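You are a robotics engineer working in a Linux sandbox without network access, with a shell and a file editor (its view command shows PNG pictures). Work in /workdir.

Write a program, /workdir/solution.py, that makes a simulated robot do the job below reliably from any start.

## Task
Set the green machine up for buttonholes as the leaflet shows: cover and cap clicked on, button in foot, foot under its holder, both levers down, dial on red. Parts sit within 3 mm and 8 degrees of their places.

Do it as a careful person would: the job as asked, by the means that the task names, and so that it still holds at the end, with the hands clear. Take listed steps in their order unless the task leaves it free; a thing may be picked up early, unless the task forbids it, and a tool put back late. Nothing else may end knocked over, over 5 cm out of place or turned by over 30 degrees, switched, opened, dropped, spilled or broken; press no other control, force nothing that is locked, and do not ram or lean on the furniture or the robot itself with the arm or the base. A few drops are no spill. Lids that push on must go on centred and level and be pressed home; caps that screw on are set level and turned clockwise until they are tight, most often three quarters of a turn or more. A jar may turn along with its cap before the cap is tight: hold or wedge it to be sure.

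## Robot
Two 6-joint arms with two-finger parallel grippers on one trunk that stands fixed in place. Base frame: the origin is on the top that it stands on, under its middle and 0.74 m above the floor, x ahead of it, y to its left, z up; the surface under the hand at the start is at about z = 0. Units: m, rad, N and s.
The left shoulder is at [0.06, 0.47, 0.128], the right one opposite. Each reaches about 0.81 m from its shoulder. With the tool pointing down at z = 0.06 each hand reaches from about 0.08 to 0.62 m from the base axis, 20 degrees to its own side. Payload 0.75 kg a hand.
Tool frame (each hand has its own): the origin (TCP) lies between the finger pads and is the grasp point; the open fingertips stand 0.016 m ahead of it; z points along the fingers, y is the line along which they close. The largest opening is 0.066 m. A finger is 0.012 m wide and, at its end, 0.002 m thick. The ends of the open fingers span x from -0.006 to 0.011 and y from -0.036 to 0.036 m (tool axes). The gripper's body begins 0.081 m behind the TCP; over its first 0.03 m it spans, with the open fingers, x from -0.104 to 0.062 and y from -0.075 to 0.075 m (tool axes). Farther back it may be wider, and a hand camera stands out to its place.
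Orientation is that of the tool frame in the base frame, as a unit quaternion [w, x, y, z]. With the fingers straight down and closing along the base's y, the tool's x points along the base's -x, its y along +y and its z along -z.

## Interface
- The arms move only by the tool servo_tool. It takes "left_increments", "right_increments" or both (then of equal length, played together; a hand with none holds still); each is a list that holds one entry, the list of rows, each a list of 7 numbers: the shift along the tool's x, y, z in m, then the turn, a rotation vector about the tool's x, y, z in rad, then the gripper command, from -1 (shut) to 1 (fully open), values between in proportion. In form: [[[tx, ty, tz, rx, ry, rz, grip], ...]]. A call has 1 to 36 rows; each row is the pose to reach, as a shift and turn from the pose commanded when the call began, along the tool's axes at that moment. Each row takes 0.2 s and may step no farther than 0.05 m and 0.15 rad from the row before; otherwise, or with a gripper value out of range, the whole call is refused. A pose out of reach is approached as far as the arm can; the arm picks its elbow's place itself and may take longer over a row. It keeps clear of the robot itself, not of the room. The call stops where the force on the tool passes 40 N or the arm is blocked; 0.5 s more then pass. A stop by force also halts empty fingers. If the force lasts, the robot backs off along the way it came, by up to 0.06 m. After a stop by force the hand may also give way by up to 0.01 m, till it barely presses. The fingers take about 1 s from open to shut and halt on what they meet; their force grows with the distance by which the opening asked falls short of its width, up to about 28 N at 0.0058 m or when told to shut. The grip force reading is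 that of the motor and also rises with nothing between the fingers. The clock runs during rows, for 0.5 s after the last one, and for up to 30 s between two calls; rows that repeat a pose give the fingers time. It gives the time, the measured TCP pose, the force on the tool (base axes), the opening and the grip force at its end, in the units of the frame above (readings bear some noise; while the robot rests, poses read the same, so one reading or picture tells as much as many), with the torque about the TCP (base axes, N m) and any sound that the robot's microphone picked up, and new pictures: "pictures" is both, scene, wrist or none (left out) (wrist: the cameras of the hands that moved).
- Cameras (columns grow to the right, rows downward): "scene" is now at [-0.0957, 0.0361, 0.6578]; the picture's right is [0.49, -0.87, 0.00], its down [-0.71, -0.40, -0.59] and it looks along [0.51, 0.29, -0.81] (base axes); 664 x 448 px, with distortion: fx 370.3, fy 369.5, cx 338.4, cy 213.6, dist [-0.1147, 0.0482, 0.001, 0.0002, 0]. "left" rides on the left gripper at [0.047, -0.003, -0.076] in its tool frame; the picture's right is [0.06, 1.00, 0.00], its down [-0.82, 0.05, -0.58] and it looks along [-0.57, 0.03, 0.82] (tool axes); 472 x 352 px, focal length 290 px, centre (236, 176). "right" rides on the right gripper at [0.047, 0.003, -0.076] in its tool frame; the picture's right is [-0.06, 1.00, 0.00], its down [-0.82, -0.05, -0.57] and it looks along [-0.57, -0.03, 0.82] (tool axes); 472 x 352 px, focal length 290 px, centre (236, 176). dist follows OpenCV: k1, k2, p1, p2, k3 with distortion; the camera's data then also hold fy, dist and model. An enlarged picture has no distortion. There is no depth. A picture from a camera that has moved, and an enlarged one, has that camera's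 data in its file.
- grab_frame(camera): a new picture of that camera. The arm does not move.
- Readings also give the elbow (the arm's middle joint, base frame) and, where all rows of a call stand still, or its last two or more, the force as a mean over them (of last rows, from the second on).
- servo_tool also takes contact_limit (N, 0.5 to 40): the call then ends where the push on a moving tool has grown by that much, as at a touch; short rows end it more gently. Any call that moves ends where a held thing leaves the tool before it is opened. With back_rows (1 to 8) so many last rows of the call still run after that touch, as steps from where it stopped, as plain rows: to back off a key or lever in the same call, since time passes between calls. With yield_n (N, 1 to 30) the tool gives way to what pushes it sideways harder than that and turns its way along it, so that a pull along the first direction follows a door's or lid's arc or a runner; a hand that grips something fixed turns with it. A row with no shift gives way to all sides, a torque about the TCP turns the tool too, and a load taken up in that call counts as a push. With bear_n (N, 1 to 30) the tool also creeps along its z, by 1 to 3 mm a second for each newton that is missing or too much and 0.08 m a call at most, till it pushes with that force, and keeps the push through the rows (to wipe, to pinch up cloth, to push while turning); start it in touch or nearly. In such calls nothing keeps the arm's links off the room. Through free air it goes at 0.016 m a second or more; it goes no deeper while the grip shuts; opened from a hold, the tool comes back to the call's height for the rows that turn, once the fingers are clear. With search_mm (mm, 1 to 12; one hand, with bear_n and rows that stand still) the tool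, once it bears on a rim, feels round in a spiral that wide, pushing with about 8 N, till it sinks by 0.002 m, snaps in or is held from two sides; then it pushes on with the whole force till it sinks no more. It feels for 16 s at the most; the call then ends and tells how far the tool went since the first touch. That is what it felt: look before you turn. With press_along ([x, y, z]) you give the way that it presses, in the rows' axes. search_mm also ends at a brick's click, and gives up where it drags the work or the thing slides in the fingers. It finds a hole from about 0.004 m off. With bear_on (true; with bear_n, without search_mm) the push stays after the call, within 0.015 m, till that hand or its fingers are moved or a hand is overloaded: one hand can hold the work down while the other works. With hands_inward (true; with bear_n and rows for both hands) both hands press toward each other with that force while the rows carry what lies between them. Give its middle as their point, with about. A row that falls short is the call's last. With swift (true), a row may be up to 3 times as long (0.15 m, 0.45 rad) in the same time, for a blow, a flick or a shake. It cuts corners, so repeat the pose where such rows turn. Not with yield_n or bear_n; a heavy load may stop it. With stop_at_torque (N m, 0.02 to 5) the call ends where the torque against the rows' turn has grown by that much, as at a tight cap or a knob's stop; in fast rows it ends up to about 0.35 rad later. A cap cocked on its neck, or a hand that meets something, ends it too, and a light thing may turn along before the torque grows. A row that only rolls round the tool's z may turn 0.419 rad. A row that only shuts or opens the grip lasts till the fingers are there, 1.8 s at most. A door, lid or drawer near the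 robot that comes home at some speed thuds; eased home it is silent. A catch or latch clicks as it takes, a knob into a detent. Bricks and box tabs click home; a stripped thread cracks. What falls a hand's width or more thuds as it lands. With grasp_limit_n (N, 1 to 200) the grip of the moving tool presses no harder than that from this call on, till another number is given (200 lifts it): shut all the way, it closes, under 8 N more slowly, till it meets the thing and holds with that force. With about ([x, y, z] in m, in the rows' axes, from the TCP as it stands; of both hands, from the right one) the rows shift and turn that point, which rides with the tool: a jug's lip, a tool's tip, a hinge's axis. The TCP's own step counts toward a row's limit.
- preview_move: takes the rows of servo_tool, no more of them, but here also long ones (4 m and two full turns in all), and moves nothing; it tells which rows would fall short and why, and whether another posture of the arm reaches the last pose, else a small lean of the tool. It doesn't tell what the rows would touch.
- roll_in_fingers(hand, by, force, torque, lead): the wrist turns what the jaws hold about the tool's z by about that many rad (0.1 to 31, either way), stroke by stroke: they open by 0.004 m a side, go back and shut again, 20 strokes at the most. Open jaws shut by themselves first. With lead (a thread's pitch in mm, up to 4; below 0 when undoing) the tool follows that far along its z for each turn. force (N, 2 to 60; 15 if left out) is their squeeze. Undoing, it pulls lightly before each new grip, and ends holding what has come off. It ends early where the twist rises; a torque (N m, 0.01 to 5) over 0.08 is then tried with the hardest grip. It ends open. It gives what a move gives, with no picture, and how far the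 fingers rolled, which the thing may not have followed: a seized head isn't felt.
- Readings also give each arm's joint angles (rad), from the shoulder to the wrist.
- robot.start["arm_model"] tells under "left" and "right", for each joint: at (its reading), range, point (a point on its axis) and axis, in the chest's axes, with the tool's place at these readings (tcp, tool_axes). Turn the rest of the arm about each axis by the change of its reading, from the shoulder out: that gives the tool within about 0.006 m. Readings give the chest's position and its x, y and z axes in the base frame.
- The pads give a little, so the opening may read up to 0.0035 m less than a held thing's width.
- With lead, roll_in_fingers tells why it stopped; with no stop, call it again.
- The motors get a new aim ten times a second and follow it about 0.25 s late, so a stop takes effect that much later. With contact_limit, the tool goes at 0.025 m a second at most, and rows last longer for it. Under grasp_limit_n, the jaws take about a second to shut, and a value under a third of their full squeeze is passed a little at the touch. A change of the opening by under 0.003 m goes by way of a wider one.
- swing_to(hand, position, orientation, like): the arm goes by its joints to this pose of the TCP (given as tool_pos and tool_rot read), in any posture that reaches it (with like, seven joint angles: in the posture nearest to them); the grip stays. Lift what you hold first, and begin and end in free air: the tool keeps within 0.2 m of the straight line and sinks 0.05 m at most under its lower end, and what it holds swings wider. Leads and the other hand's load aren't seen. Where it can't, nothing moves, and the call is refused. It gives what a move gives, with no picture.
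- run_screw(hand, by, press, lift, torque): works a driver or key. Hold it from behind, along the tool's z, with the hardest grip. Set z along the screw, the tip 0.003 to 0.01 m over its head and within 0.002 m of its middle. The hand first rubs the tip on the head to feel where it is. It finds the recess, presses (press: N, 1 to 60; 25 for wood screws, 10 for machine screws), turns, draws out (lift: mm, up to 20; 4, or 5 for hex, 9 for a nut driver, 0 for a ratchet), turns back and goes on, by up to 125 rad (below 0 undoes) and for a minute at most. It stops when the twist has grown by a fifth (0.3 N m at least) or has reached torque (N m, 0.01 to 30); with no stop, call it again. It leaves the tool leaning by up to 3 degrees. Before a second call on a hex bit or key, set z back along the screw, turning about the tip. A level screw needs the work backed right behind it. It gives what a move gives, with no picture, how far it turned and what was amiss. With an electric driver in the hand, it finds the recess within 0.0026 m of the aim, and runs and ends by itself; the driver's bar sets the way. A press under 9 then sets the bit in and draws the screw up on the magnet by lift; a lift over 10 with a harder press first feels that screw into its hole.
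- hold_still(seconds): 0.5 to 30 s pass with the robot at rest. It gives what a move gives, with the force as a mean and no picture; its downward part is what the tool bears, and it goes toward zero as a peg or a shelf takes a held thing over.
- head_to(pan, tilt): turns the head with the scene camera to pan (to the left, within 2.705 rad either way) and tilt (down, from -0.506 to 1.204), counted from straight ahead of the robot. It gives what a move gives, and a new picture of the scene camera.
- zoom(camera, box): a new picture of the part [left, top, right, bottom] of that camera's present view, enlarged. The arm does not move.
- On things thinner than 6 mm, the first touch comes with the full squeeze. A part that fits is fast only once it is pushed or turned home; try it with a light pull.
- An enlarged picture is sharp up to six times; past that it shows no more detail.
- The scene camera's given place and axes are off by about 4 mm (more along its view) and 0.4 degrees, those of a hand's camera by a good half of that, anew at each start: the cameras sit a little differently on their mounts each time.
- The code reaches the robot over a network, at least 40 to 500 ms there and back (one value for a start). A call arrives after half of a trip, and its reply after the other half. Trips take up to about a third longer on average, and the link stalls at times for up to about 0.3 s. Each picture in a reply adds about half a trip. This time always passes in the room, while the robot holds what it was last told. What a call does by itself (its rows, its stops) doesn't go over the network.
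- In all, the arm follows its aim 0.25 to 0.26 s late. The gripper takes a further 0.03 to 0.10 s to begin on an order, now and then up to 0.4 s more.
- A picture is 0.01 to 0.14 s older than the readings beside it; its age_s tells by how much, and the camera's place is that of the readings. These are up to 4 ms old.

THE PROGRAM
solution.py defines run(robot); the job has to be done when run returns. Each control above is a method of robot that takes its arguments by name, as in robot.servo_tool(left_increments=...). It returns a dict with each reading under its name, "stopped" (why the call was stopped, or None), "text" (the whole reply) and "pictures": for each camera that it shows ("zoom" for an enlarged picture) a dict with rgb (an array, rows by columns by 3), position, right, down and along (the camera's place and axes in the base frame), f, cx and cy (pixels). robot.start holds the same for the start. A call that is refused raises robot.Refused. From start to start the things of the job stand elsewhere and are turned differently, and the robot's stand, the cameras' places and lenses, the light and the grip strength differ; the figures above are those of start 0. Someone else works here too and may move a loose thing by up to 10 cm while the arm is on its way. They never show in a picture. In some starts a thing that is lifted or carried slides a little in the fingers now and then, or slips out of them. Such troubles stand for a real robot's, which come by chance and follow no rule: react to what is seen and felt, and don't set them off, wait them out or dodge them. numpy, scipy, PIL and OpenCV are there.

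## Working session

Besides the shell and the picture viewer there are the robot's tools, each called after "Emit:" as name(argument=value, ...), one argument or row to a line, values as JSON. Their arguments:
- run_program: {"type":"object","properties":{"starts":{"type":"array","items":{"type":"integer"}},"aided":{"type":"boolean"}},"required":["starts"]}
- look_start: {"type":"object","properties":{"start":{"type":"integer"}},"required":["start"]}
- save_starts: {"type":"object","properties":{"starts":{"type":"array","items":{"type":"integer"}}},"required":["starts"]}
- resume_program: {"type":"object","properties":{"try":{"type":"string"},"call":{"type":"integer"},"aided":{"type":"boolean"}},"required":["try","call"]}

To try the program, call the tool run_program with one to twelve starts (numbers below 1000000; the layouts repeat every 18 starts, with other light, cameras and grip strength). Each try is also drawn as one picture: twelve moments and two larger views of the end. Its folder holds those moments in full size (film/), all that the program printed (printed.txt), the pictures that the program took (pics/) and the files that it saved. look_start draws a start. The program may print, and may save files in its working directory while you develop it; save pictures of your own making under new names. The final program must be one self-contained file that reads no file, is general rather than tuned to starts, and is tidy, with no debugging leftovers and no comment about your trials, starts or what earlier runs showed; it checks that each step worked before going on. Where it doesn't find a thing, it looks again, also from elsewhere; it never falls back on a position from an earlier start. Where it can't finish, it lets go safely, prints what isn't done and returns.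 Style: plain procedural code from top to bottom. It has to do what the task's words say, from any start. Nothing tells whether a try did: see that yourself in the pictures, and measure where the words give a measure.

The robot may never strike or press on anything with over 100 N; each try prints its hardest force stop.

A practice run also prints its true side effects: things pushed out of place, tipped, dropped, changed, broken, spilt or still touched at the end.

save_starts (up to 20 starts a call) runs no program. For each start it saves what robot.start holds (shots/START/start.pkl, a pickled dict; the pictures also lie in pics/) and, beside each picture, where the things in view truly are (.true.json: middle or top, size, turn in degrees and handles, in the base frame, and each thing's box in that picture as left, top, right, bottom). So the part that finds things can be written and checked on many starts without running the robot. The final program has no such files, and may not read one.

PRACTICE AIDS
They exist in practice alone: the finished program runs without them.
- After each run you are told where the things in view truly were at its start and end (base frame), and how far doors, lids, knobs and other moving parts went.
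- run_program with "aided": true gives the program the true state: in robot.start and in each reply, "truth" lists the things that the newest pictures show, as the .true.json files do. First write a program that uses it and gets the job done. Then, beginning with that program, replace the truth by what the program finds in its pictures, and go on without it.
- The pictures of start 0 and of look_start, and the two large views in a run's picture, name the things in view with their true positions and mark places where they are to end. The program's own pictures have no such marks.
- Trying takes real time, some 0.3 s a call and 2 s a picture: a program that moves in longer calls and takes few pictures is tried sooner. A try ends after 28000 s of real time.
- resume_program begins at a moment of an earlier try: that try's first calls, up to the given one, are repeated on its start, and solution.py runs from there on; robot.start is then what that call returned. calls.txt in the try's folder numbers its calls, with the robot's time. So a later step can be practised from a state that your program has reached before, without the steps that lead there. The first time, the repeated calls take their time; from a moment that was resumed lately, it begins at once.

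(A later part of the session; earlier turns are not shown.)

```bash
cd /workdir; cat src/f_survey.py src/g_bulk.py
```

```text
# ---------------------------------------------------------------- finding things anywhere in a picture

PARTS = ['cam', 'bobbin', 'reel', 'button', 'felt', 'foot', 'basket', 'spindle', 'cap', 'cover']
BARS = {'felt': np.array([0, 0, 14]) * MM, 'button': np.array([0, -62.3, 14]) * MM}
SYMMETRY = {'bobbin': 6, 'button': 4, 'spindle': 0, 'felt': 0, 'reel': 0, 'cap': 0}
SURE = {'foot': 0.62, 'spindle': 0.62, 'cover': 0.62, 'cap': 0.57, 'felt': 0.55, 'basket': 0.52}
SCAN_TURNS = {'cam': 18, 'bobbin': 2, 'foot': 90, 'cover': 48}
PATCHES = {'basket': (around(8, 14.7, 14), (-0.6, -0.17, 0.28)), 'bobbin': (around(6, 6.73, 12, 30), (-0.5, 0.5, 0.12)),
           'cover': ([(-16.2, y, 11) for y in (-9, -3, 3, 9)], (-0.3, -0.18, 0.3)),
           'cam': (around(12, 17.7, 10), (-0.3, 0.13, -0.62)), 'spindle': (around(8, 9, 20.6), (0.33, -0.15, 0.21)),
           'felt': (around(8, 9, 4), (-0.73, 0.42, 0.35)), 'reel': (around(8, 9, 54), (-0.45, 0.55, 0.11)),
           'cap': (around(8, 11.5, 2.8), (0.28, -0.14, 0.2)), 'button': (around(8, 6, 4.5), (-0.4, -0.3, 0.6)),
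           'foot': ([(x, y, z) for x, z in ((-57, 9), (24, 2.9), (49, 2.9)) for y in (-4, 4)], (0.1, -0.2, 0.31))}


def level_freedoms(T, shift, turn):
    return freedoms(T[:3, 3], (shift, shift, 0), (0, 0, turn))


def levelled(view, T, height):
    """The pose at another height that shows at the same place in the view."""
    return pose(on_level(view, project(view, T[:3, 3]), height), T[:3, :3])


def lens(view):
    return np.array([[view['f'], 0, view['centre'][0]], [0, view['f'], view['centre'][1]], [0, 0, 1]])


def stitched(wide, tiles):
    """One large view out of enlarged parts of a view."""
    f = tiles[0]['f']
    rims = np.vstack([(np.array([(0, 0), t['rgb'].shape[1::-1]]) - t['centre']) * f / t['f'] for t in tiles])
    centre, size = -rims.min(0), np.ptp(rims, axis=0).astype(int)
    rgb = np.zeros((size[1], size[0], 3), np.uint8)
    for view in [wide] + tiles[::-1]:
        change = lens({'f': f, 'centre': centre}) @ np.linalg.inv(lens(view))
        cv2.warpAffine(view['rgb'], change[:2], size, rgb, cv2.INTER_CUBIC, cv2.BORDER_TRANSPARENT)
    return make_view({'rgb': rgb, 'f': f, 'cx': centre[0] + 0.5, 'cy': centre[1] + 0.5}, wide['camera'])


def corners(shape):
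    """The corner points of each of a shape's solids."""
    ring = np.array(around(12, 1, 0))
    return ([np.array(np.meshgrid(*b.T)).reshape(3, -1).T for b in shape['boxes']]
            + [np.vstack([ring * r + (x, y, z) for z in heights]) for x, y, r, *heights in shape['drums']] + shape.get('hulls', []))


def covered(view, things, grow=3):
    """The pixels that these things (pairs of shape and pose) take up."""
    mask = np.zeros(view['rgb'].shape[:2], np.uint8)
    for shape, T in things:
        for points in corners(shape):
            points = apply(T, points)
            if apply(inv(view['camera']), points)[:, 2].min() > 0.005:
                cv2.fillConvexPoly(mask, cv2.convexHull(np.round(project(view, points)).astype(np.int32)), 1)
    return cv2.dilate(mask, np.ones((2 * grow + 1,) * 2, np.uint8))


def cropped(view, shape, T, margin):
    """The part of the view round a thing."""
    pixels = project(view, apply(T, shape['edges'][:, :3]))
    size = view['rgb'].shape[1::-1]
    low = np.clip(pixels.min(0) - margin, 0, np.subtract(size, 8)).astype(int)
    high = np.clip(pixels.max(0) + margin, low + 8, size).astype(int)
    part = np.s_[low[1]:high[1], low[0]:high[0]]
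    return {**view, 'rgb': view['rgb'][part], 'log': view['log'][part], 'centre': view['centre'] - low, 'cache': {},
            'mask': None if view['mask'] is None else view['mask'][part]}


def shown(view, shape, T):
    """The share of the model's outline that lies in plain sight."""
    whole = outline({**view, 'screens': [], 'mask': None, 'f': 0.1, 'centre': np.array([4, 4.0])}, shape, T, 0)[0]
    return len(outline(view, shape, T)[0]) / max(len(whole), 1)


def colour_map(view, name):
    """How well each pixel's colour fits the part's, measured against the table's."""
    pixels = project(view, np.mgrid[0:0.5:0.015, -0.15:0.52:0.015, 0:1].reshape(3, -1).T)
    pixels = np.round(pixels[in_sight(view, pixels)]).astype(int)
    table = np.median(view['log'][pixels[:, 1], pixels[:, 0]] if len(pixels) else view['log'][::9, ::9].reshape(-1, 3), 0)
    red, green, blue = cv2.split(cv2.GaussianBlur(view['log'], (0, 0), 0.8) - table)
    off = sum(((c - wanted) / tolerance) ** 2 for c, wanted, tolerance in
              zip((green, red - green, blue - green), PATCHES[name][1], (0.7, 0.28, 0.28)))
    return np.exp(-0.5 * off ** 2)


def patch_pixels(view, name, T):
    points = np.array(PATCHES[name][0]) * MM
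    pixels = project(view, apply(T, points[~hidden(SHAPES[name], points, apply(inv(T), view['camera'][:3, 3]))]))
    return pixels[in_sight(view, pixels)]


def scan(view, name, colours, allowed):
    """Upright poses at which the part's outline and colour show in the view, with their scores."""
    level, count = BARS.get(name, 0 * Z)[2], SCAN_TURNS.get(name, 1)
    cells = np.round(np.array(view['rgb'].shape[1::-1]) / 170).astype(int)
    size = view['rgb'].shape[1::-1] / cells
    colours = np.pad(cv2.dilate(colours, np.ones((3, 3)))[::2, ::2], RIM + 1)
    finds = []
    for middle in (np.array(list(np.ndindex(*cells))) + 0.5) * size:
        if not allowed(on_level(view, middle + size * (np.array(list(np.ndindex(5, 5))) - 2) / 4, level)).any():
            continue
        for turn in np.arange(count) * 2 * np.pi / max(SYMMETRY.get(name, 1), 1) / count:
            T = pose(on_level(view, middle, level), Z * turn)
            scores = shift_scores(view, SHAPES[name], T, size.max() / 2 + 4, 2)
            n = len(scores)
            spots = np.round(patch_pixels(view, name, T) / 2).astype(int) + RIM + 1 - n // 2
            scores *= 0.2 + sum(colours[v:v + n, u:u + n] for u, v in spots) / max(len(spots), 1)
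            if scores.max() < 0.02:
                break
            for _ in range(2):
                _, score, _, (u, v) = cv2.minMaxLoc(scores)
                finds.append((score, pose(on_level(view, middle + (np.array([u, v]) - n // 2) * 2, level), Z * turn)))
                cv2.circle(scores, (u, v), 8, 0, -1)
    return [find for find in sorted(finds, key=lambda find: -find[0]) if allowed(find[1][None, :3, 3])[0]]


def best_turn(view, shape, T, count):
    """The pose turned about its upright axis to where it fits best."""
    tries = [T @ pose(turn=Z * a) for a in np.arange(count) * 2 * np.pi / count]
    tries.sort(key=lambda turn: -shift_scores(view, shape, turn, 1, 1).max())
    return max((refine([view], shape, turn, level_freedoms(turn, 0.001, 0.06), None, (3, 2, 2))[:2] for turn in tries[:5]),
               key=lambda find: find[1])


def on_table(places):
    return ((places[:, :2] > (-0.03, -0.2)) & (places[:, :2] < (0.62, 0.6))).all(1)


def seek(view, name, things, allowed=on_table):
    """Where a loose part stands, wherever that is in the view, and how well it fits."""
    shape, colours = SHAPES[name], colour_map(view, name)
    others = {other: T for other, T in things.items() if other != name}

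    def free(places):
        ok = allowed(places)
        for other, T in others.items():
            if other in ('machine', 'leaflet', 'reel'):
                ok &= ~hidden(SHAPES[other], apply(inv(T), places + 0.01 * Z), apply(inv(T), view['camera'][:3, 3]))
            if other in PARTS and 'cover' not in (name, other):
                ok &= np.linalg.norm((places - T[:3, 3])[:, :2], axis=1) > 0.017
        return ok

    best, tried = (None, 0.0), []
    for _, T in scan(view, name, colours, free):
        if len(tried) < 9 and best[1] < 0.66 and sum(np.linalg.norm(T[:3, 3] - place) < 0.01 for place in tried) < 2:
            tried.append(T[:3, 3])
            part = {**cropped(view, shape, T, 30), 'screens': [(SHAPES[other], T) for other, T in others.items()]}
            guesses = [T, levelled(view, T, 0)] if name in BARS else [T]
            T, met = max((fit(part, shape, T, level_freedoms(T, 0.005, 0.08 * (name in SCAN_TURNS)), 10, tries=2)[:2] for T in guesses),
                         key=lambda find: find[1])
            finds = [(T, met)]
            if name in ('foot', 'cover'):
                finds.append(best_turn(part, shape, T @ pose(turn=Z * np.pi), 1))
            elif SYMMETRY.get(name, 1) and met > 0.3:
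                finds = [best_turn(part, shape, T, 72)]
            for T, met in finds:
                spots = np.round(patch_pixels(view, name, T)).astype(int)
                if len(spots):
                    met *= np.sqrt(min(1, shown(part, shape, T) / 0.7) * np.percentile(colours[spots[:, 1], spots[:, 0]], 60))
                    best = max(best, (T, met), key=lambda find: find[1])
    return best


def seek_rest(view, bar, place):
    """How the parts rest lies if it has this bar at that place, and how well it fits."""
    shape, turns = SHAPES['rest'], [pose(place, Z * turn * DEG) @ pose(-bar) for turn in range(0, 360, 3)]
    turns.sort(key=lambda T: -shift_scores(view, shape, T, 4, 2).max() * min(1, shown(view, shape, T) / 0.4))
    return max((fit(view, shape, T, level_freedoms(T, 0.002, 0.03), 6, tries=1)[:2] for T in turns[:4]), key=lambda find: find[1])


def seek_fixture(view, name, xs, ys, slant=np.eye(4)):
    """Where the machine or the leaflet stands within these spans; both face the robot."""
    guesses = [pose((x, y, 0), Z * turn * DEG) @ slant
               for x in np.arange(*xs, 0.05) for y in np.arange(*ys, 0.05) for turn in range(-9, 10, 3)]
    guesses = [T for T in guesses if shown(view, SHAPES[name], T) > 0.55]
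    guesses.sort(key=lambda T: -shift_scores(view, SHAPES[name], T, 16, 1).max())
    return max([fit(view, SHAPES[name], T, level_freedoms(T, 0.03, 0.04), 16, tries=2)[:2] for T in guesses[:8]] + [(None, 0.0)],
               key=lambda find: find[1])


# ---------------------------------------------------------------- the robot's bulk
# It is made of balls: rows of centre and radius.

TIP = np.array([3.5, 0, 16]) * MM
WIDEST = 0.066


def finger_section(depth, gap, side):
    """A finger's least and greatest x and y, that many mm from its tip."""
    inner, outer = gap / MM / 2 + 0.098 * depth, gap / MM / 2 + min(2.8 + 0.39 * depth, 23)
    return (-1.3 - 0.36 * min(depth, 50), 8.3 + 0.21 * depth + 0.45 * np.clip(depth - 32, 0, 28)), (side * inner, side * outer)


def fingers(gap):
    """The fingers' edges as the hand's camera sees them, and their hulls."""
    edges, hulls = [], []
    for side in (1, -1):
        ((back, front), (inner, outer)), (x, y) = finger_section(0, gap, side), finger_section(30, gap, side)
        edges += [line((front, outer, 16), (x[1], y[1], -14), -X, ANY, DARK, 2), line((back, inner, 16), (x[0], y[0], -14), side * Y, ANY, DARK, 2),
                  line((back, inner, 16), (front, inner, 16), side * Y, ANY, DARK, 0.8)]
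        hulls.append(np.array([(x, y, 16 - d) for d in (0, 32) for x in finger_section(d, gap, side)[0]
                               for y in finger_section(d, gap, side)[1]] + [(-22, inner + side * 6, -46)]) * MM)
        hulls.append(np.array([(x, inner + side * y, z) for x, z in ((15, -16), (-14, -16), (-22, -50), (31, -44), (28, -62))
                               for y in (-z * 0.098 + 1, 15)]) * MM)
        hulls.append(np.array([(x, inner + side * y, z) for x, z in ((20, -44), (-22, -44), (28, -62)) for y in (15, 60)]) * MM)
    return {**model(edges), 'hulls': hulls}


def box_balls(low, high, radius):
    """Small balls along a box's edges and over its faces."""
    low, high = low + 0.7 * radius, np.maximum(high - 0.7 * radius, low + 0.7 * radius)
    steps = [np.linspace(a, b, int(np.ceil((b - a) / (2.2 * radius))) + 1) for a, b in zip(low, high)]
    points = np.array(np.meshgrid(*steps)).reshape(3, -1).T
    points = points[((points == low) | (points == high)).any(1)]
    return np.column_stack([points, np.full(len(points), radius)])


def finger_balls(gap):
    rows = []
    for side in (1, -1):
        for depth in (1.4, 3.5, 6.5, 10, 14, 19, 25, 32, 40, 50, 62, 74):
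            (back, front), (inner, outer) = finger_section(depth, gap, side)
            radius = abs(outer - inner) / 2
            rows += [(x, (inner + outer) / 2, 16 - depth, radius) for x in np.linspace(back + 0.8 * radius, front - 0.8 * radius, 4)]
    return np.array(rows) * MM


def part_balls(name):
    """Balls that stand for a held part."""
    rows = [box_balls(low, high, np.clip((high - low).min() / 1.4, 1.5 * MM, 3 * MM)) for low, high in SHAPES[name]['boxes']]
    for x, y, radius, low, high in SHAPES[name]['drums']:
        size = min(radius, (high - low) / 2, 4 * MM)
        heights = np.linspace(low + size, high - size, int((high - low) / size / 2) + 1)
        rows.append([(x + a, y + b, z, size) for z in heights for a, b, _ in around(12 if radius > size else 1, radius - size, 0)])
    return np.vstack(rows)


BODY = np.vstack([box_balls(*b, radius * MM) for b, radius in (
    (box((-14, 30), (-75, 75), (-92, -64)), 8), (box((-25, 28), (-30, 30), (-135, -90)), 10), (box((28, 62), (-9, 9), (-111, -76)), 6),
    (box((-108, -55), (-23, 23), (-138, -95)), 7), (box((-55, -25), (-15, 15), (-138, -115)), 8))]
    + [[(0, 0, -z * MM, 0.037) for z in (150, 175, 200)]])


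# The robot itself keeps these balls of the hand off the middle of the arm's base.
GUARD = np.array([(0, 33, -35, 146), (0, -33, -35, 146), (0, 43, -99, 160), (0, -43, -99, 160), (-66, 0, -103, 134),
                  (-121, 46, -130, 97), (-121, -46, -130, 97)]) * MM


def moved_balls(T, balls):
    return np.column_stack([apply(T, balls[:, :3]), balls[:, 3:]])


def arm_balls(hand, q):
    """The upper arm and the forearm."""
    frames = links(hand, q)
    shoulder, elbow, wrist = (frames[k][:3, 3] for k in (1, 2, 4))
    points = np.vstack([np.linspace(shoulder, elbow, 7)[2:], np.linspace(elbow, wrist, 10)[1:]])
    return np.column_stack([points, np.r_[np.full(4, 0.055), 0.06, 0.05, 0.05, np.full(7, 0.036)]])


def distances(shape, points):
    """How far each point, given in the shape's frame, lies outside it."""
    out = np.full(len(points), 1.0)
    for low, high in shape['boxes']:
        d = np.maximum(low - points, points - high)
        out = np.minimum(out, np.sqrt((np.maximum(d, 0) ** 2).sum(1)) + np.minimum(d.max(1), 0))
    for x, y, radius, low, high in shape['drums']:
        a, b = np.hypot(points[:, 0] - x, points[:, 1] - y) - radius, np.maximum(low - points[:, 2], points[:, 2] - high)
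        out = np.minimum(out, np.hypot(np.maximum(a, 0), np.maximum(b, 0)) + np.minimum(np.maximum(a, b), 0))
    return out


def room_for(balls, obstacles, table=0.0):
    """How far each ball is from the table and from the obstacles (pairs of shape and pose), up to 0.05 m."""
    room = np.minimum(balls[:, 2] - balls[:, 3] - table, 0.05)
    for shape, T in obstacles:
        if 'bounds' not in shape:
            points = np.vstack(corners(shape))
            shape['bounds'] = points.min(0), points.max(0)
        points = (balls[:, :3] - T[:3, 3]) @ T[:3, :3]
        near = np.maximum(shape['bounds'][0] - points, points - shape['bounds'][1]).max(1) < balls[:, 3] + room
        if near.any():
            room[near] = np.minimum(room[near], distances(shape, points[near]) - balls[near, 3])
    return room


# The robot's own stands; the walls, and the space to the right of the machine, which holds other people's things.
SHAPES['stands'] = model([np.zeros((0, 16))], [box((-150, 0), (435, 505), (0, 70)), box((-150, 0), (-505, -435), (0, 70))],
                         [drum(r, 0, top, (60, y)) for y in (470, -470) for r, top in ((104, 12), (68, 85), (50, 160))]
                         + [drum(48, 0, 45), drum(28, 0, 700)])
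SHAPES['others'] = model([np.zeros((0, 16))], [box((-190, 30), (-430, -245), (0, 20)), box((-55, 220), (-670, -280), (0, 110)),
                                               box((165, 500), (-730, -210), (0, 290)), box((390, 500), (-900, 900), (0, 900)),
                                               box((-900, 500), (-900, -735), (0, 900))])
```

```bash
cd /workdir; cat src/h_move.py
```

```text
# ---------------------------------------------------------------- moving the arms
# An arm has three sets of joint angles: the commanded ones ('aim'), those that its motors read ('q'),
# and the true ones, which lie 'off' the read ones by what its camera has found out.

robot = None
arms = {}
things = {}
sounds = []
misses = []
done = []

PLAY = np.array([3, 12, 7, 3, 4, 4]) * 0.001
MOST_LAG = np.array([12, 40, 28, 20, 20, 20]) * 0.001
OFF_DOUBT = np.r_[np.array([1.2, 1.1, 1.1, 2.8, 2.2, 2.4]) * DEG, 0.005, 0.005]
MOUNT = {'left': pose(np.array([46.93, -2.88, -75.5]) * MM, np.array([-28.03, -26.43, 83.61]) * DEG),
         'right': pose(np.array([46.92, 2.83, -75.8]) * MM, np.array([-26.85, -28.50, 90.23]) * DEG)}
PARKED = np.array([0, -0.4, 1.5, 0, 1.9, 0])


class Trouble(Exception):
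    """A step that did not work."""


def tool_moves(hand, q):
    """How the tool's place and turn change with each joint."""
    twists = joint_twists(hand, q)
    return np.vstack([twists[:3] + np.cross(twists[3:].T, links(hand, q)[-1][:3, 3]).T, twists[3:]])


def take_readings(reply):
    for hand, arm in arms.items():
        if hand + '_joint angles' in reply:
            q = np.delete(reply[hand + '_joint angles'], 2) * MIRROR[hand]
            T, turn = links(hand, q)[-1], Rotation.from_quat(np.roll(reply[hand + '_tool_rot'], -1)).as_matrix()
            weights = np.repeat([10, 1.3], 3)
            moves = tool_moves(hand, q) * weights[:, None]
            miss = np.r_[reply[hand + '_tool_pos'] - T[:3, 3], turn_of(turn @ T[:3, :3].T)] * weights
            arm['q'] = q + np.linalg.solve(moves.T @ moves + np.eye(6), moves.T @ miss)
            arm['gap'] = reply[hand + '_finger_gap']
    for heard in re.findall('heard: (.*)', reply.get('text') or ''):
        sounds.extend(re.findall('[a-z]+', heard))
    return reply


def sag(q):
    """How far the read angles hang from the commanded ones under the arm's weight, and how its friction grows with it."""
    lever = 0.61 * np.sin(q[1] + ELBOW_SET) + 0.39 * np.sin(q[1] + q[2])
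    lever += 0.09 * (np.sin(q[1] + q[2]) * np.cos(q[4]) + np.cos(q[1] + q[2]) * np.cos(q[3]) * np.sin(q[4]))
    return np.array([0, 25 * lever - 3, 2, 0, 1, 0]) * 0.001, np.array([1, 0.33 + abs(lever), 1, 1, 1, 1])


def lag_of(hand):
    """How far friction holds the read angles back now."""
    hang, growth = sag(arms[hand]['q'])
    return (arms[hand]['q'] - arms[hand]['aim'] - hang) / growth


def aim_for(q, lag):
    hang, growth = sag(q)
    return q - hang - growth * lag


def true_joints(hand, q=None):
    return np.r_[arms[hand]['q'] if q is None else q, 0, 0] + arms[hand]['off']


def tool_pose(hand):
    return links(hand, true_joints(hand))[-1]


def solve(hand, T, spare=0.05):
    """The read angles at which the tool truly has this pose; None if they are out of range."""
    off = arms[hand]['off']
    q = joints_for(hand, shifted(T, -np.r_[off[6:], 0]))
    if q is not None:
        q = q - off[:6]
        if (q > JOINT_LOW + spare).all() and (q < JOINT_HIGH - spare).all() and q[4] > 0.3 and abs(q[3]) < 2.7:
            return q
    return None


def command(hand, aims):
    """Sends the commanded angles row by row. Tells whether the arm was stopped."""
    arm = arms[hand]
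    aims = [a + (b - a) * (k + 1) / count for a, b in zip([arm['aim']] + aims, aims)
            for count in [steps_between(hand, a, b, 0.043)] for k in range(count)]
    while aims:
        start, rows = inv(links(hand, arm['aim'])[-1]), []
        for aim in aims[:36]:
            step = start @ links(hand, aim)[-1]
            rows.append([*step[:3, 3].tolist(), *turn_of(step).tolist(), float(arm['grip'])])
            if np.linalg.norm(rows[-1][3:6]) > 2.6:
                break
        reply = take_readings(robot.servo_tool(**{hand + '_increments': [rows]}))
        arm['aim'], aims = aims[len(rows) - 1], aims[len(rows):]
        stopped = reply['stopped'] or 'out of reach' in reply['text']
        if "robot's body" in reply['text']:
            arm['barred'].append(arm['q'])
        if stopped:
            aim_anew(hand)
        if arm['load'] and arm['grip'] == -1 and arm['gap'] < max(arm['width'] - 0.006, 0.002):
            name = arm['load']
            if arm['gap'] > 0.002:
                arm['width'] = arm['gap'] + 0.001
                raise Trouble('the %s slid through the fingers' % name)
            arm['load'] = None
            del things[name]
            raise Trouble('the %s slipped out of the fingers' % name)
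        if stopped:
            return True
    return False


def aim_anew(hand):
    """After a stop the commanded pose is not known; this commands the arm to where it is."""
    arm = arms[hand]
    arm['aim'] = aim_for(arm['q'], 0)
    T = links(hand, arm['aim'])[-1]
    try:
        take_readings(robot.swing_to(hand=hand, position=T[:3, 3].tolist(), like=np.insert(arm['aim'] * MIRROR[hand], 2, 0).tolist(),
                                     orientation=np.roll(Rotation.from_matrix(T[:3, :3]).as_quat(), 1).tolist()))
    except robot.Refused:
        arm['aim'] = arm['q']


def follow(hand, path, learn=True):
    """Leads the read angles along a path; each joint's command runs ahead by what its friction holds it back."""
    arm = arms[hand]
    lag = lag_of(hand)
    turned_at, before, way, aims = arm['q'].copy(), arm['q'], np.zeros(6), []
    busy = np.abs(np.array(path) - before).max(0) > 0.0003
    for q in path:
        new_way = np.where(busy & (np.abs(q - before) > 1e-6), np.sign(q - before), way)
        turned_at = np.where(new_way != way, before, turned_at)
        new_lag = np.where(new_way > 0, arm['behind'], np.where(new_way < 0, arm['ahead'], lag))
        if not aims and np.abs(new_lag - lag).max() > 0.003:
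            aims.append(aim_for(before, new_lag))
        before, way, lag = q, new_way, new_lag
        aims.append(aim_for(q, lag))
    stopped = command(hand, aims + aims[-1:])
    if learn and not stopped:
        stuck = (arm['q'] - turned_at) * way < 0.0004
        seen = np.clip(lag_of(hand) - 0.15 * PLAY * way * stuck, -MOST_LAG, MOST_LAG)
        arm['behind'] = np.where(way > 0, seen, np.where(way < 0, np.minimum(arm['behind'], seen - 0.5 * PLAY), arm['behind']))
        arm['ahead'] = np.where(way < 0, seen, np.where(way > 0, np.maximum(arm['ahead'], seen + 0.5 * PLAY), arm['ahead']))
    return stopped


def gap_between(A, B):
    """How far two poses are apart: distance and angle."""
    return np.linalg.norm(A[:3, 3] - B[:3, 3]), np.linalg.norm(turn_of(inv(A) @ B))


def line_to(hand, T, step, start=None):
    """The read angles along a straight line of the tool; None if a part of it is out of range."""
    start = tool_pose(hand) if start is None else start
    far, angle = gap_between(start, T)
    count, turn = int(max(far / step, angle / (4 * step), 0.01)) + 1, turn_of(T @ inv(start))
    path = [solve(hand, shifted(turned(start, turn * k, start[:3, 3]), (T - start)[:3, 3] * k), 0.02) for k in np.arange(count + 1) / count]
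    if any(q is None for q in path) or np.abs(np.diff(path, axis=0)).max() > 0.5:
        return None
    return path[1:]


def glide(hand, T, speed=0.05, learn=True):
    path = line_to(hand, T, speed * 0.2)
    if path is None:
        raise Trouble('a straight move is out of reach')
    return follow(hand, path, learn)


def trim(hand, T, point):
    """Corrects a small sideways miss of a point of the tool with the joints that have least friction."""
    arm, now = arms[hand], tool_pose(hand)
    weights, costs = np.array([5, 5, 0.5, 0.1, 0.1, 0.15]), np.array([0.6, 30, 30, 0.15, 0.15, 0.15])
    moves = tool_moves(hand, true_joints(hand))
    moves[:3] += np.cross(moves[3:].T, now[:3, :3] @ point).T
    moves *= weights[:, None]
    miss = np.r_[apply(T - now, point), turn_of(T @ inv(now))] * weights
    step = np.linalg.solve(moves.T @ moves + np.diag(costs ** 2), moves.T @ miss)
    way, lag, before = np.sign(step) * (np.abs(step) > 0.0005), lag_of(hand), arm['q']
    slack = lag - np.where(way > 0, np.minimum(arm['behind'], lag), np.where(way < 0, np.maximum(arm['ahead'], lag), lag))
    command(hand, [arm['aim'] + step * np.abs(way) + slack] * 4)
    seen = np.clip(lag_of(hand) - 0.2 * PLAY * way * ((arm['q'] - before) * way < 0.0004), -MOST_LAG, MOST_LAG)
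    arm['behind'] = np.where(way > 0, 0.4 * arm['behind'] + 0.6 * seen, arm['behind'])
    arm['ahead'] = np.where(way < 0, 0.4 * arm['ahead'] + 0.6 * seen, arm['ahead'])


def settle(hand, T, within=0.0006, point=TIP, height=0.0015):
    """Brings a point of the tool to its place in free air and corrects what the soft joints leave."""
    for k in range(10):
        miss = apply(T - tool_pose(hand), point)
        if k < 3 and (np.hypot(*miss[:2]) > 0.003 or abs(miss[2]) > height or gap_between(tool_pose(hand), T)[1] > 1.5 * DEG):
            if glide(hand, T):
                raise Trouble('the hand met something')
        elif within * max(1, k / 5) < np.hypot(*miss[:2]) < 0.005:
            trim(hand, T, point)
        else:
            break


def dip_step(hand, point, depth):
    """The turn of the shoulder alone that lowers a point of the tool by depth, and how far it takes it sideways."""
    twist = joint_twists(hand, true_joints(hand))[:, 1]
    motion = twist[:3] + np.cross(twist[3:], apply(tool_pose(hand), point))
    return np.eye(6)[1] * depth / -motion[2], motion * (1, 1, 0) * depth / -motion[2]


def dip(hand, depth, point=TIP):
    """Lowers or raises the tool a little with one joint, which keeps its line best."""
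    step, count = dip_step(hand, point, depth)[0], int(abs(depth) / 0.002) + 1
    return follow(hand, [arms[hand]['q'] + step * (k + 1) / count for k in range(count)], learn=False)


def relax(hand):
    """Takes back what the commands run ahead of joints that something holds up."""
    lag = lag_of(hand)
    if (np.abs(lag) > 2.2 * PLAY).any():
        command(hand, [aim_for(arms[hand]['q'], np.clip(lag, -0.7 * PLAY, 0.7 * PLAY))] * 2)


def rise(hand, height):
    """Lifts the tool straight off what it touches."""
    goal = apply(tool_pose(hand), TIP)[2] + height
    for _ in range(3):
        if (rest := goal - apply(tool_pose(hand), TIP)[2]) > 0.3 * height:
            dip(hand, -rest - 0.001)


def come_down(hand, T, above, within, point=TIP):
    """Brings the tool exactly over a pose that may be in touch with something, and from there down to it."""
    settle(hand, shifted(T, above * Z - dip_step(hand, point, above)[1]), within, point)
    dip(hand, apply(tool_pose(hand) - T, point)[2], point)
    for _ in range(2):
        if (rest := apply(tool_pose(hand) - T, point)[2]) > 0.0007:
            command(hand, [arms[hand]['aim'] + dip_step(hand, point, min(rest, 0.002))[0]] * 2)
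        elif rest < -0.002:
            dip(hand, rest, point)


def set_gap(hand, gap):
    arms[hand]['grip'] = float(np.clip(2 * gap / WIDEST - 1, -1, 1))
    command(hand, [arms[hand]['aim']])


# ---------------------------------------------------------------- finding a free way

def hand_balls(hand, gap=None):
    arm = arms[hand]
    rows = [BODY, finger_balls(arm['gap'] if gap is None else gap)]
    return np.vstack(rows + ([moved_balls(arm['hold'], part_balls(arm['load']))] if arm['load'] else []))


def obstacles(but=()):
    held = [arm['load'] for arm in arms.values()]
    return [(SHAPES[name], T) for name, T in things.items() if name not in but and name not in held]


def off_segment(points, a, b):
    share = np.clip((points - a) @ (b - a) / ((b - a) @ (b - a)), 0, 1)
    return np.linalg.norm(points - a - np.outer(share, b - a), axis=1)


def room_at(hand, q, balls, around_it, table=0.0):
    """How far each ball of the hand, and last the arm as a whole, is from anything else.
    The wrist also keeps off the line above the shoulder, where the arm would change its posture,
    and the arm keeps off the angles at which it has been stopped."""
    frames = links(hand, true_joints(hand, q))
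    shoulder, elbow, wrist = (frames[k][:3, 3] for k in (1, 2, 4))
    balls = moved_balls(frames[-1], balls)
    arm = arm_balls(hand, true_joints(hand, q))
    room = room_for(np.vstack([balls, arm[3:]]), around_it, table)
    body = balls[balls[:, 3] < 0.03]
    own = min((off_segment(body[:, :3], shoulder, elbow) - body[:, 3]).min() - 0.03,
              (off_segment(body[:, :3], elbow, wrist + 0.2 * (elbow - wrist)) - body[:, 3]).min() - 0.02,
              (wrist - shoulder) @ frames[0][:3, 0] - 0.055,
              (np.linalg.norm(apply(links(hand, q)[-1], GUARD[:, :3]) - SHOULDER[hand] + 0.09 * Z, axis=1) - GUARD[:, 3]).min() + arms[hand]['nearer'],
              *(0.1 * np.abs(q - barred).max() - 0.005 for barred in arms[hand]['barred']))
    return np.r_[room[:len(balls)], min(room[len(balls):].min(), own)]


def steps_between(hand, a, b, step):
    middle = links(hand, (a + b) / 2)[-1]
    far, angle = np.add(gap_between(links(hand, a)[-1], middle), gap_between(middle, links(hand, b)[-1]))
    return int(max(far / step, angle / (3.3 * step), np.abs(b - a).max() / (4 * step))) + 1


def route(hand, goal, margin, effort):
    """Waypoints of joint angles that lead to the goal clear of everything; None if so many random tries find none."""
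    start, balls, around_it = arms[hand]['q'], hand_balls(hand), obstacles()
    ends = [(links(hand, q)[-1], room_at(hand, q, balls, around_it).min()) for q in (start, goal)]

    def free(a, b):
        count = steps_between(hand, a, b, 0.015)
        for k in sorted(range(1, count + 1), key=lambda k: -(k & -k)):
            q = a + (b - a) * k / count
            T = links(hand, q)[-1]
            need = min([margin] + [room - 0.002 + 0.12 * np.dot(gap_between(T, end), (1, 0.15)) for end, room in ends])
            if room_at(hand, q, balls, around_it).min() < need:
                return False
        return True

    def retreats(end):
        T, ways = links(hand, true_joints(hand, end))[-1], [[end]]
        for direction in (Z, -T[:3, 2], unit(Z - T[:3, 2])):
            way = [end]
            for far in (0.03, 0.06, 0.1, 0.15, 0.21):
                q = solve(hand, shifted(T, far * direction))
                if q is None or np.abs(q - way[-1]).max() > 0.8 or not free(way[-1], q):
                    break
                way = way + [q]
                ways.append(way)
        drawn_in = np.r_[end[0], PARKED[1:5], end[5]]
        return ways + [way + [drawn_in] for way in sorted(ways, key=len)[-2:] if free(way[-1], drawn_in)]

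    def shortened(way):
        short = []
        while len(way) > 1:
            way = way[next((i for i in range(len(way) - 1, 1, -1) if free(way[0], way[i])), 1):]
            short.append(way[0])
        return short

    if free(start, goal):
        return [goal]
    trees, chance = [retreats(start), retreats(goal)], np.random.default_rng(0)
    for out, back in sorted(((a, b) for a in trees[0] for b in trees[1]), key=lambda pair: len(pair[0] + pair[1]))[1:]:
        if free(out[-1], back[-1]):
            return shortened(out + back[::-1])
    low, high = np.minimum(start, goal), np.maximum(start, goal)
    for k in range(effort):
        wide = 0.3 + k / 600
        q = chance.uniform(np.maximum(low - wide, np.maximum(JOINT_LOW + 0.05, [-9, -9, 0.5, -2.7, 0.3, -9])), np.minimum(high + wide, JOINT_HIGH - 0.05))
        mine, other = (min(tree, key=lambda way: np.abs(way[-1] - q).sum()) for tree in (trees[k % 2], trees[1 - k % 2]))
        q = mine[-1] + (q - mine[-1]) * min(1, chance.choice([0.15, 0.4, 1.0]) / np.abs(q - mine[-1]).max())
        if free(mine[-1], q):
            trees[k % 2].append(mine + [q])
            if free(q, other[-1]):
                return shortened((mine + [q] + other[::-1])[::-1 if k % 2 else 1])
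    return None


def travel(hand, goal):
    """Moves the arm through free air to these read angles."""
    step = 0.028 if arms[hand]['load'] else 0.036
    way = route(hand, goal, 0.022, 300) or route(hand, goal, 0.012, 600) or route(hand, goal, 0.006, 1500)
    if way is None:
        raise Trouble('no free way for the %s arm' % hand)
    way = [arms[hand]['q']] + way
    marks = np.cumsum([0] + [steps_between(hand, a, b, step) for a, b in zip(way, way[1:])])
    shares = np.r_[0.4, np.arange(1.1, marks[-1] - 1.2), marks[-1] - 0.7, marks[-1] - 0.2, marks[-1]] if marks[-1] > 2 else np.arange(1, 4) * marks[-1] / 3
    if follow(hand, list(np.array([np.interp(shares, marks, angles) for angles in np.transpose(way)]).T)):
        arms[hand]['barred'].append(arms[hand]['q'])
        raise Trouble('the %s arm was stopped on its way' % hand)
    if np.abs(arms[hand]['q'] - goal).max() > 0.08:
        aim_anew(hand)
        raise Trouble('the %s arm fell short of its goal' % hand)


def park(hand):
    if np.abs(arms[hand]['q'] - PARKED).max() > 0.1:
        travel(hand, PARKED)


def go(hand, T):
    """Moves the tool through free air to a pose, once the other arm is out of the way."""
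    other, goal = OTHER[hand], solve(hand, T, 0.02)
    if goal is None:
        raise Trouble('a pose is out of reach')
    if abs(tool_pose(other)[1, 3]) < 0.3 or abs(links(other, arms[other]['q'])[4][1, 3]) < 0.3:
        park(other)
    travel(hand, goal)
```

```bash
cd /workdir; cat src/i_look.py src/j_plan.py
```

```text
# ---------------------------------------------------------------- looking

def aim_view(hand, view):
    arm = arms[hand]
    view['camera'] = tool_pose(hand) @ arm['mount']
    view['screens'] = obstacles(('stands', 'others'))
    if arm['load']:
        view['screens'].append((SHAPES[arm['load']], tool_pose(hand) @ arm['hold']))


def find_mount(hand, picture):
    """Finds how the hand's camera sits, from the fingers that it sees."""
    arm, view, shape = arms[hand], make_view(picture, MOUNT[hand]), fingers(arms[hand]['gap'])
    free = freedoms(MOUNT[hand][:3, 3], (0.002, 0.002, 0.003), 0.004, MOUNT[hand][:3, :3])
    T, met = fit(view, shape, np.eye(4), free, 26, spread(view, shape, np.eye(4), free, 40), 8)[:2]
    if met > arm['mount_met']:
        arm.update(mount=inv(T) @ MOUNT[hand], mount_met=met)


def hand_view(hand, picture=None):
    """A picture of the hand's camera, with the fingers masked."""
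    arm, picture = arms[hand], picture or take_readings(robot.grab_frame(camera=hand))['pictures'][hand]
    if arm['mount_met'] < 0.85 and arm['grip'] > 0.95 and not done:
        find_mount(hand, picture)
    view = make_view(picture, np.eye(4))
    aim_view(hand, view)
    view['mask'] = covered(view, [(fingers(arm['gap']), tool_pose(hand))])
    return view


def start_up(given):
    global robot
    robot = given
    things.clear()
    things['stands'] = np.eye(4)
    misses.clear()
    done.clear()
    for hand in OTHER:
        arms[hand] = {'off': np.zeros(8), 'behind': -PLAY, 'ahead': PLAY, 'load': None, 'barred': [], 'nearer': 0.0}
    take_readings(robot.start)
    for hand, arm in arms.items():
        arm.update(aim=arm['q'], seen_at=arm['q'], grip=min(1.0, 2 * arm['gap'] / WIDEST - 1), mount=MOUNT[hand], mount_met=0.5)
        hand_view(hand, robot.start['pictures'].get(hand))


def sight(hand, view, name, own=np.zeros((6, 0)), least=0.5, turns=0, starts=40):
    """Fits a thing that may be off by its own freedoms, and turned any way if turns are to be tried.
    If it shows, both its pose and the arm's true angles are put right. Gives how well it fits."""
    arm, shape, T = arms[hand], SHAPES[name], things[name]
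    middle = outline(view, shape, T)[0]
    if len(middle) < 24:
        return 0.0
    drift = 0.04 + 0.12 * min(np.abs(arm['q'] - arm['seen_at']).max(), 1.0)
    root = np.linalg.cholesky(arm['doubt'] + np.diag((OFF_DOUBT * drift) ** 2))
    free = np.hstack([-np.hstack([joint_twists(hand, true_joints(hand)), np.eye(6)[:, :2]]) @ root, own])
    reach = np.clip(3 * np.linalg.norm(pixel_motion(view, middle.mean(0, keepdims=True), free)[0], 2), 10, 110)
    found, met, x, doubt = fit(view, shape, T, free, reach, spread(view, shape, T, free, starts), 4 + starts // 30)
    if turns and met > 0.2:
        T = T @ pose(turn=Z * yaw_of(inv(found) @ best_turn(view, shape, found, turns)[0]))
        found, met, x, doubt = refine([view], shape, T, free, x)
    if met >= least:
        arm.update(off=arm['off'] + root @ x[:8], doubt=root @ doubt[:8, :8] @ root.T, seen_at=arm['q'])
        things[name] = displaced(T, own @ x[8:])
        nudge(hand, things[name] @ inv(found) @ view['camera'] @ inv(arm['mount']))
        aim_view(hand, view)
    return met


def nudge(hand, T):
    """Takes this for the tool's true pose."""
    for _ in range(2):
        now = tool_pose(hand)
        miss = np.r_[(T - now)[:3, 3], turn_of(T @ inv(now))]
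        arms[hand]['off'] = arms[hand]['off'] + np.r_[np.linalg.solve(tool_moves(hand, true_joints(hand)), miss), 0, 0]


def scene_view(pan=0.45, tilt=0.98):
    picture = take_readings(robot.head_to(pan=pan, tilt=tilt))['pictures']['scene']
    return make_view(picture, camera_of(picture))


def enlarged(wide, place, f=1150):
    """The part of the scene camera's view round a place, enlarged."""
    size = np.array(wide['rgb'].shape[1::-1])
    part = np.round(size * wide['f'] / f)
    low = np.clip(project(wide, place) - part / 2, 0, size - part).astype(int)
    picture = robot.zoom(camera='scene', box=[*low.tolist(), *(low + part).astype(int).tolist()])['pictures']['zoom']
    return make_view(picture, camera_of(picture))


def table_view(wide, more=()):
    return stitched(wide, [enlarged(wide, (x, y, 0)) for x, y in ((0.12, 0.1), (0.14, 0.38), (0.38, 0.14), (0.38, 0.42))] + list(more))


def find_fixtures():
    """Finds the machine and the leaflet. Gives a sharp view of the table."""
    for pan, tilt in ((0.45, 0.98), (0.3, 0.85), (0.6, 0.8)):
        wide = scene_view(pan, tilt)
        machine, met = seek_fixture(wide, 'machine', (0.2, 0.46), (-0.1, 0.21))
        if met > 0.45:
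            break
    else:
        raise Trouble('the machine was not found')
    view = table_view(wide, [enlarged(wide, apply(machine, (0.06, -0.075, 0.15)), 950)])
    things['machine'] = fit(cropped(view, SHAPES['machine'], machine, 30), SHAPES['machine'], machine, level_freedoms(machine, 0.004, 0.02), 16)[0]
    things['others'] = things['machine']
    for name in CONTROLS:
        set_control(name, 0)
    wide.update(mask=covered(wide, [(SHAPES['machine'], things['machine'])], 2), cache={})
    leaflet, met = seek_fixture(wide, 'leaflet', (0.45, 0.71), (0.1, 0.46), LEAFLET_SLANT)
    if met > 0.45:
        things['leaflet'] = leaflet
    return view


def loose_parts():
    return [name for name in PARTS if name not in done and name not in [arm['load'] for arm in arms.values()]]


def unplaced_parts():
    return [name for name in loose_parts() if name not in things]


def on_machine(name):
    return things[name][2, 3] > 0.03


def lose(name):
    """Notes that a part is not where it was thought to be."""
    misses.append((name, things.pop(name)[:3, 3]))
    return Trouble('the %s is not where it was' % name)


def stands_on(upper, lower):
    return upper != lower and distances(SHAPES[lower], apply(inv(things[lower]), things[upper][None, :3, 3] + 0.001 * Z))[0] < 0.004


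def on_rest(view, name):
    """Whether a part that shows in a view lies on its bar of the rest; the rest is sought if it was not known to be there."""
    place = levelled(view, things[name], BARS[name][2])[:3, 3]
    if 'rest' in things and np.linalg.norm(apply(things['rest'], BARS[name]) - place) < 0.012:
        return True
    rest, met = seek_rest(view, BARS[name], place)
    if met > 0.53:
        things['rest'] = rest
    return met > 0.53


def find_parts(view, names, allowed=on_table, strictness=1.0):
    """Seeks these parts all over a view. They stand on the table, on the rest or on the cover."""
    found = []
    for name in names:
        T, met = seek(view, name, {other: T for other, T in things.items() if other not in ('stands', 'others')}, allowed)
        if met > strictness * SURE.get(name, 0.47):
            things[name] = T
            found.append(name)
    for name in found:
        if name in BARS:
            things[name] = levelled(view, things[name], BARS[name][2] * on_rest(view, name))
        if 'cover' in things and things[name][2, 3] < MM and stands_on(name, 'cover'):
            things[name] = levelled(view, things[name], 2.5 * MM)


def look_at_machine(hand, place, heading, lean):
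    """Takes the tool to a pose by the machine (mm, degrees) if it can. Gives the view and whether the machine showed in it."""
    T = things['machine'] @ pose(np.array(place) * MM, tool_axes(heading * DEG, lean * DEG))
    q = solve(hand, T)
    if q is None or room_at(hand, q, hand_balls(hand), obstacles()).min() < 0.01:
        return None, False
    go(hand, T)
    view = hand_view(hand)
    return view, sight(hand, view, 'machine', least=0.58, starts=180) >= 0.58


def get_bearings(hand):
    """Finds out how the arm's true angles lie off the read ones, by looking at the machine."""
    lookouts = {'left': [((-75, 45, 150), 140, -25), ((-45, 70, 200), -55, 20), ((-75, -10, 140), 180, -40)],
                'right': [((-85, -190, 200), -140, -35), ((-70, -170, 270), 50, 20), ((20, -170, 310), -135, -25)]}
    seen = set()
    arms[hand]['doubt'] = np.diag(OFF_DOUBT ** 2)
    for lookout in lookouts[hand] * 2:
        if len(seen) < 2 and lookout not in seen and look_at_machine(hand, *lookout)[1]:
            seen.add(lookout)
    if not seen:
        raise Trouble('the %s hand did not see the machine' % hand)


def search():
    """Seeks the parts whose places are not known with the hand's camera, behind the machine and all over the table."""
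    for lookout in (((116, 88, 300), -45, 15), ((150, 40, 330), -70, 25), ((0, 130, 250), -20, 0), ((0, 300, 250), 0, 0),
                    ((-90, 60, 250), -60, 0), ((-130, 230, 250), -90, 0), ((-70, 400, 250), 30, 0)):
        if unplaced_parts() and (view := look_at_machine('left', *lookout)[0]):
            find_parts(view, unplaced_parts())


def gone(view, name):
    """Whether the view shows that a part no longer stands where it did."""
    shape, T = SHAPES[name], things[name]
    part = {**cropped(view, shape, T, 30), 'screens': obstacles(('stands', 'others'))}
    return not on_machine(name) and shown(part, shape, T) > 0.6 and fit(part, shape, T, level_freedoms(T, 0.004, 0.03), 12, tries=2)[1] < 0.48


def survey():
    """Looks whether the loose parts stand where they did, and seeks those that do not. For one that shows nowhere
    for sure the likeliest place is taken at which the hand has not yet looked in vain."""
    for hand in OTHER:
        park(hand)
    view = table_view(scene_view())
    for name in loose_parts():
        if name in things and gone(view, name):
            del things[name]
    find_parts(view, unplaced_parts())
    search()
    for name in unplaced_parts():
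        vain = np.array([place for other, place in misses if other == name] + [(9, 9, 9)])
        if len(vain) % 4:
            find_parts(view, [name], lambda places: on_table(places) & (np.linalg.norm(places[:, None] - vain, axis=2).min(1) > 0.02), 0.6)


# ---------------------------------------------------------------- choosing grips and places

# Where the fingertips take a part, and how wide it is there (mm).
GRIPS = {'basket': ((0, 0, 9), 35), 'bobbin': ((0, 0, 8.5), 20), 'cover': ((-16.2, 0, 5.5), 26.2), 'cam': ((0, 0, 9.5), 35.4),
         'spindle': ((0, 0, 14), 26), 'felt': ((0, 0, 0), 28), 'reel': ((0, 0, 36), 29.4), 'cap': ((0, 0, 7.5), 16.2),
         'foot': ((-57, 0, 3.5), 21), 'button': ((0, 0, 0.8), 20)}
SIDES, ENDS, ALL_ROUND = (0, 180), (90, 270), range(0, 360, 20)
OTHER_GRIPS = {'foot': [(SIDES, (-18, 0, 0.8), 21), (SIDES, (26, 0, 0.8), 21), (ENDS, (-57.2, 0, 3.5), 16.3), (ENDS, (62.7, 0, 3.7), 5.5)],
               'cover': [(ENDS, (-16.2, 0, 5), 5.7)], 'spindle': [(ALL_ROUND, (0, 0, 72), 5.4)]}
KEYED = ('basket', 'cover', 'cam', 'foot')
FLAT_SIDED = ('cover', 'foot')

# A part's place on the machine (the button's on the foot), the heights above it at which it enters and is let go, and from where it comes (mm).
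SEATS = {'basket': ((0, 0, FLOOR), 4.4, 0, (-15, 0, 42)), 'bobbin': ((0, 0, FLOOR + 1.5), 12.5, 5.5, (-15, 0, 42)),
         'cover': ((0, 0, BED - 2.6), 2.7, 0, (-25, 0, 22)), 'cam': ((45.2, -96.1, TOP + 0.3), 10, 0, (0, 0, 30)),
         'spindle': ((47, -190, TOP - 12.5), 12.5, 0, (0, 0, 35)), 'felt': ((47, -190, TOP + 8.1), 69.4, 0, (0, 0, 90)),
         'reel': ((47, -190, TOP + 12.1), 65.4, 0, (0, 0, 85)), 'cap': ((47, -190, TOP + 66.1), 11.4, 0, (0, 0, 32)),
         'foot': ((71.9, 0, BED), 0.5, 0.8, (0, 65, 8)), 'button': ((49.5, 0, 2.9), 3.9, 9, (0, 15, 28))}

# The hands, headings and leans with which a part can be put on the machine, the best first.
AT_WELL = [('left', 180, -35), ('left', 180, -30), ('left', 180, -40)]
ON_TOP = [('right', heading, lean) for lean in (-25, -32) for heading in (-135, -150, -120, -165, -105, 180, -90)]
PLACINGS = {'basket': AT_WELL, 'bobbin': AT_WELL, 'cover': AT_WELL, 'foot': [('left', 180, -42), ('left', 180, -47)],
            'cam': [('left', heading, lean) for lean in (-35, -42) for heading in (120, 135, 105, 150, 90, 165, 75)] + ON_TOP,
            'spindle': ON_TOP, 'felt': ON_TOP, 'reel': ON_TOP, 'cap': ON_TOP,
            'button': [('left', heading, lean) for lean in (-35, -32, -29, -26) for heading in (60, 65, 70, 75, 80)]}
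BENEATH = {'bobbin': ['basket'], 'felt': ['spindle'], 'button': ['foot']}
CATCHES = {'cover': 2.5, 'cap': 15}
HOVER, SPARE_GAP = 0.05, 0.013


def seat_of(name):
    return things['foot' if name == 'button' else 'machine'] @ pose(np.array(SEATS[name][0]) * MM)


def seat_ways(name):
    """The heights over its seat at which a part enters and is let go, and the way from the seat to where it comes from."""
    _, entry, release, away = SEATS[name]
    return entry * MM, release * MM, things['machine'][:3, :3] @ away * MM


def tip_pose(point, heading, lean):
    """The tool's pose with the lowest part of the fingertips at a point (mm, degrees)."""
    tip = TIP + X * 2.5 * MM * np.clip(lean / 25, -1, 1)
    return pose(np.array(point) * MM, tool_axes(heading * DEG, lean * DEG)) @ pose(-tip)


def heading_of(T):
    return np.arctan2(-T[0, 1], T[1, 1])


def lean_of(T):
    return np.arctan2(-T[2, 0], -T[2, 2])


def backed(T, by=HOVER):
    return T @ pose(-Z * by)


def leeway(hand, poses, gaps, but=(), spare=0.1):
    """How much more room than it needs the empty hand has at these poses; the need grows from the fingertips backward."""
    qs = [solve(hand, T, spare) for T in poses]
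    if any(q is None or q[2] < JOINT_LOW[2] + 2 * spare for q in qs) or np.abs(np.diff(qs + qs[:1], axis=0)[:-1]).max(initial=0) > 0.9:
        return -1.0
    balls, around_it = np.vstack([BODY, *map(finger_balls, np.atleast_1d(gaps))]), obstacles(but)
    need = np.r_[np.clip(0.14 * (0.01 - balls[:, 2]), 0, 0.01), 0.01]
    return min((room_at(hand, q, balls, around_it, -0.007) - need).min() for q in qs)


def pick_room(hand, name, grasp, width, but=()):
    return leeway(hand, [grasp, backed(grasp, 0.02), backed(grasp), shifted(grasp, 0.03 * Z)], (width, width + SPARE_GAP), (name, *but))


def placings(name):
    """Those of a part's placings for which there is room now."""
    (point, width), (entry, release, away), found = GRIPS[name], seat_ways(name), []
    for hand, heading, lean in PLACINGS[name]:
        T = seat_of(name) @ tip_pose(point, heading, lean)
        poses = [shifted(T, by) for by in (Z * release, Z * max(entry, release), away)]
        found.append((min(leeway(hand, poses, (width + 4) * MM, [name] + BENEATH.get(name, [])), 0), (hand, heading, lean)))
    least = max(max(room for room, _ in found) - (0.0012 if name == 'button' else 0.004), -0.008)
    return [way for room, way in found if room >= least]


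def best_pick(name, place, grips, but=()):
    """Of these grips (hand, heading on the part, lean, point, width), the best at a place; with its worth."""
    best = (-1.0, None)
    for rank, (hand, heading, lean, point, width) in enumerate(grips):
        grasp = place @ tip_pose(point, heading, lean)
        room = pick_room(hand, name, grasp, width * MM, but)
        if room > -0.001:
            q = solve(hand, grasp)
            worth = 1 + min(room, 0.004) * 150 - 0.3 * rank / len(grips) - 0.1 * abs(q[3]) - 0.04 * np.abs(q - arms[hand]['q']).sum()
            if name in BARS:
                worth += 200 * np.clip(leeway(hand, [shifted(grasp, -0.003 * Z)], (width * MM, width * MM + 0.006), [name]), -0.004, 0)
            pick = {'hand': hand, 'grasp': grasp, 'point': np.array(point) * MM, 'width': width * MM, 'grip': grips[rank]}
            best = max(best, (worth, pick), key=lambda find: find[0])
    return best


def fitting_grips(name):
    """The grips on a part with which it can be put on the machine."""
    ways = placings(name)
    if not ways:
        raise Trouble('no room to put the %s on the machine' % name)
    if name not in KEYED:
        ways = [(hand, heading, lean) for hand, lean in dict.fromkeys(way[::2] for way in ways) for heading in range(0, 360, 15)]
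    return [way + GRIPS[name] for way in ways]


def free_places(name, near):
    """Poses at which a part could stand on the table, clear of the rest, the nearest to a point first."""
    places, around_it = np.mgrid[0.1:0.42:0.03, -0.15:0.46:0.03, 0:1].reshape(3, -1).T, obstacles([name])
    places = places[room_for(np.column_stack([places + 0.005 * Z, np.zeros(len(places))]), around_it, -1) > 0.045]
    for place in places[np.argsort(np.linalg.norm(places - near, axis=1))]:
        for turn in (0, -45, 45, -90, 90) if name in KEYED else (0,):
            T = pose(place, Z * turn * DEG)
            if room_for(moved_balls(T, part_balls(name)), around_it, -1).min() > 0.02:
                yield T


def stand_for(name, hand, hold, width, then):
    """Where a part that is held so can be put down and, if grips are given, be taken again with one of them, also if it lands a little off."""
    near = (0.25, 0.36, 0) if not then else (0.19, -0.03, 0) if 'right' in (hand, then[0][0]) else (0.22, 0.2, 0)
    for _, T in zip(range(120), free_places(name, near)):
        turns = [T] if name in KEYED else [T @ pose(turn=Z * a * DEG) for a in range(0, 360, 30)]
        room, T = max(((min(pick_room(hand, name, turn @ inv(hold), width), 0.002), turn) for turn in turns), key=lambda find: find[0])
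        if room > 0 and (not then or all(best_pick(name, shifted(T, 0.004 * off), then)[0] > 0.85 for off in (X, Y, -X, -Y))):
            return T
    return None


def plan_pick(name, then):
    """A grip for a part: one of the wanted ones if it can be had, else one from which they can be reached."""
    pick = best_pick(name, things[name], then)[1]
    if pick:
        return {**pick, 'fits': True}
    for headings, point, width in [(SIDES if name in FLAT_SIDED else ALL_ROUND, *GRIPS[name])] + OTHER_GRIPS.get(name, []):
        for hand in OTHER:
            grips = [(hand, heading, lean, point, width) for lean in (-12, 0, -25, 15, -38, 30, -44) for heading in headings]
            while pick := best_pick(name, things[name], grips)[1]:
                if stand_for(name, hand, inv(pick['grasp']) @ things[name], pick['width'], then) is not None:
                    return {**pick, 'fits': False}
                grips = [grip for grip in grips if grip[2] != pick['grip'][2]]
    return None
```

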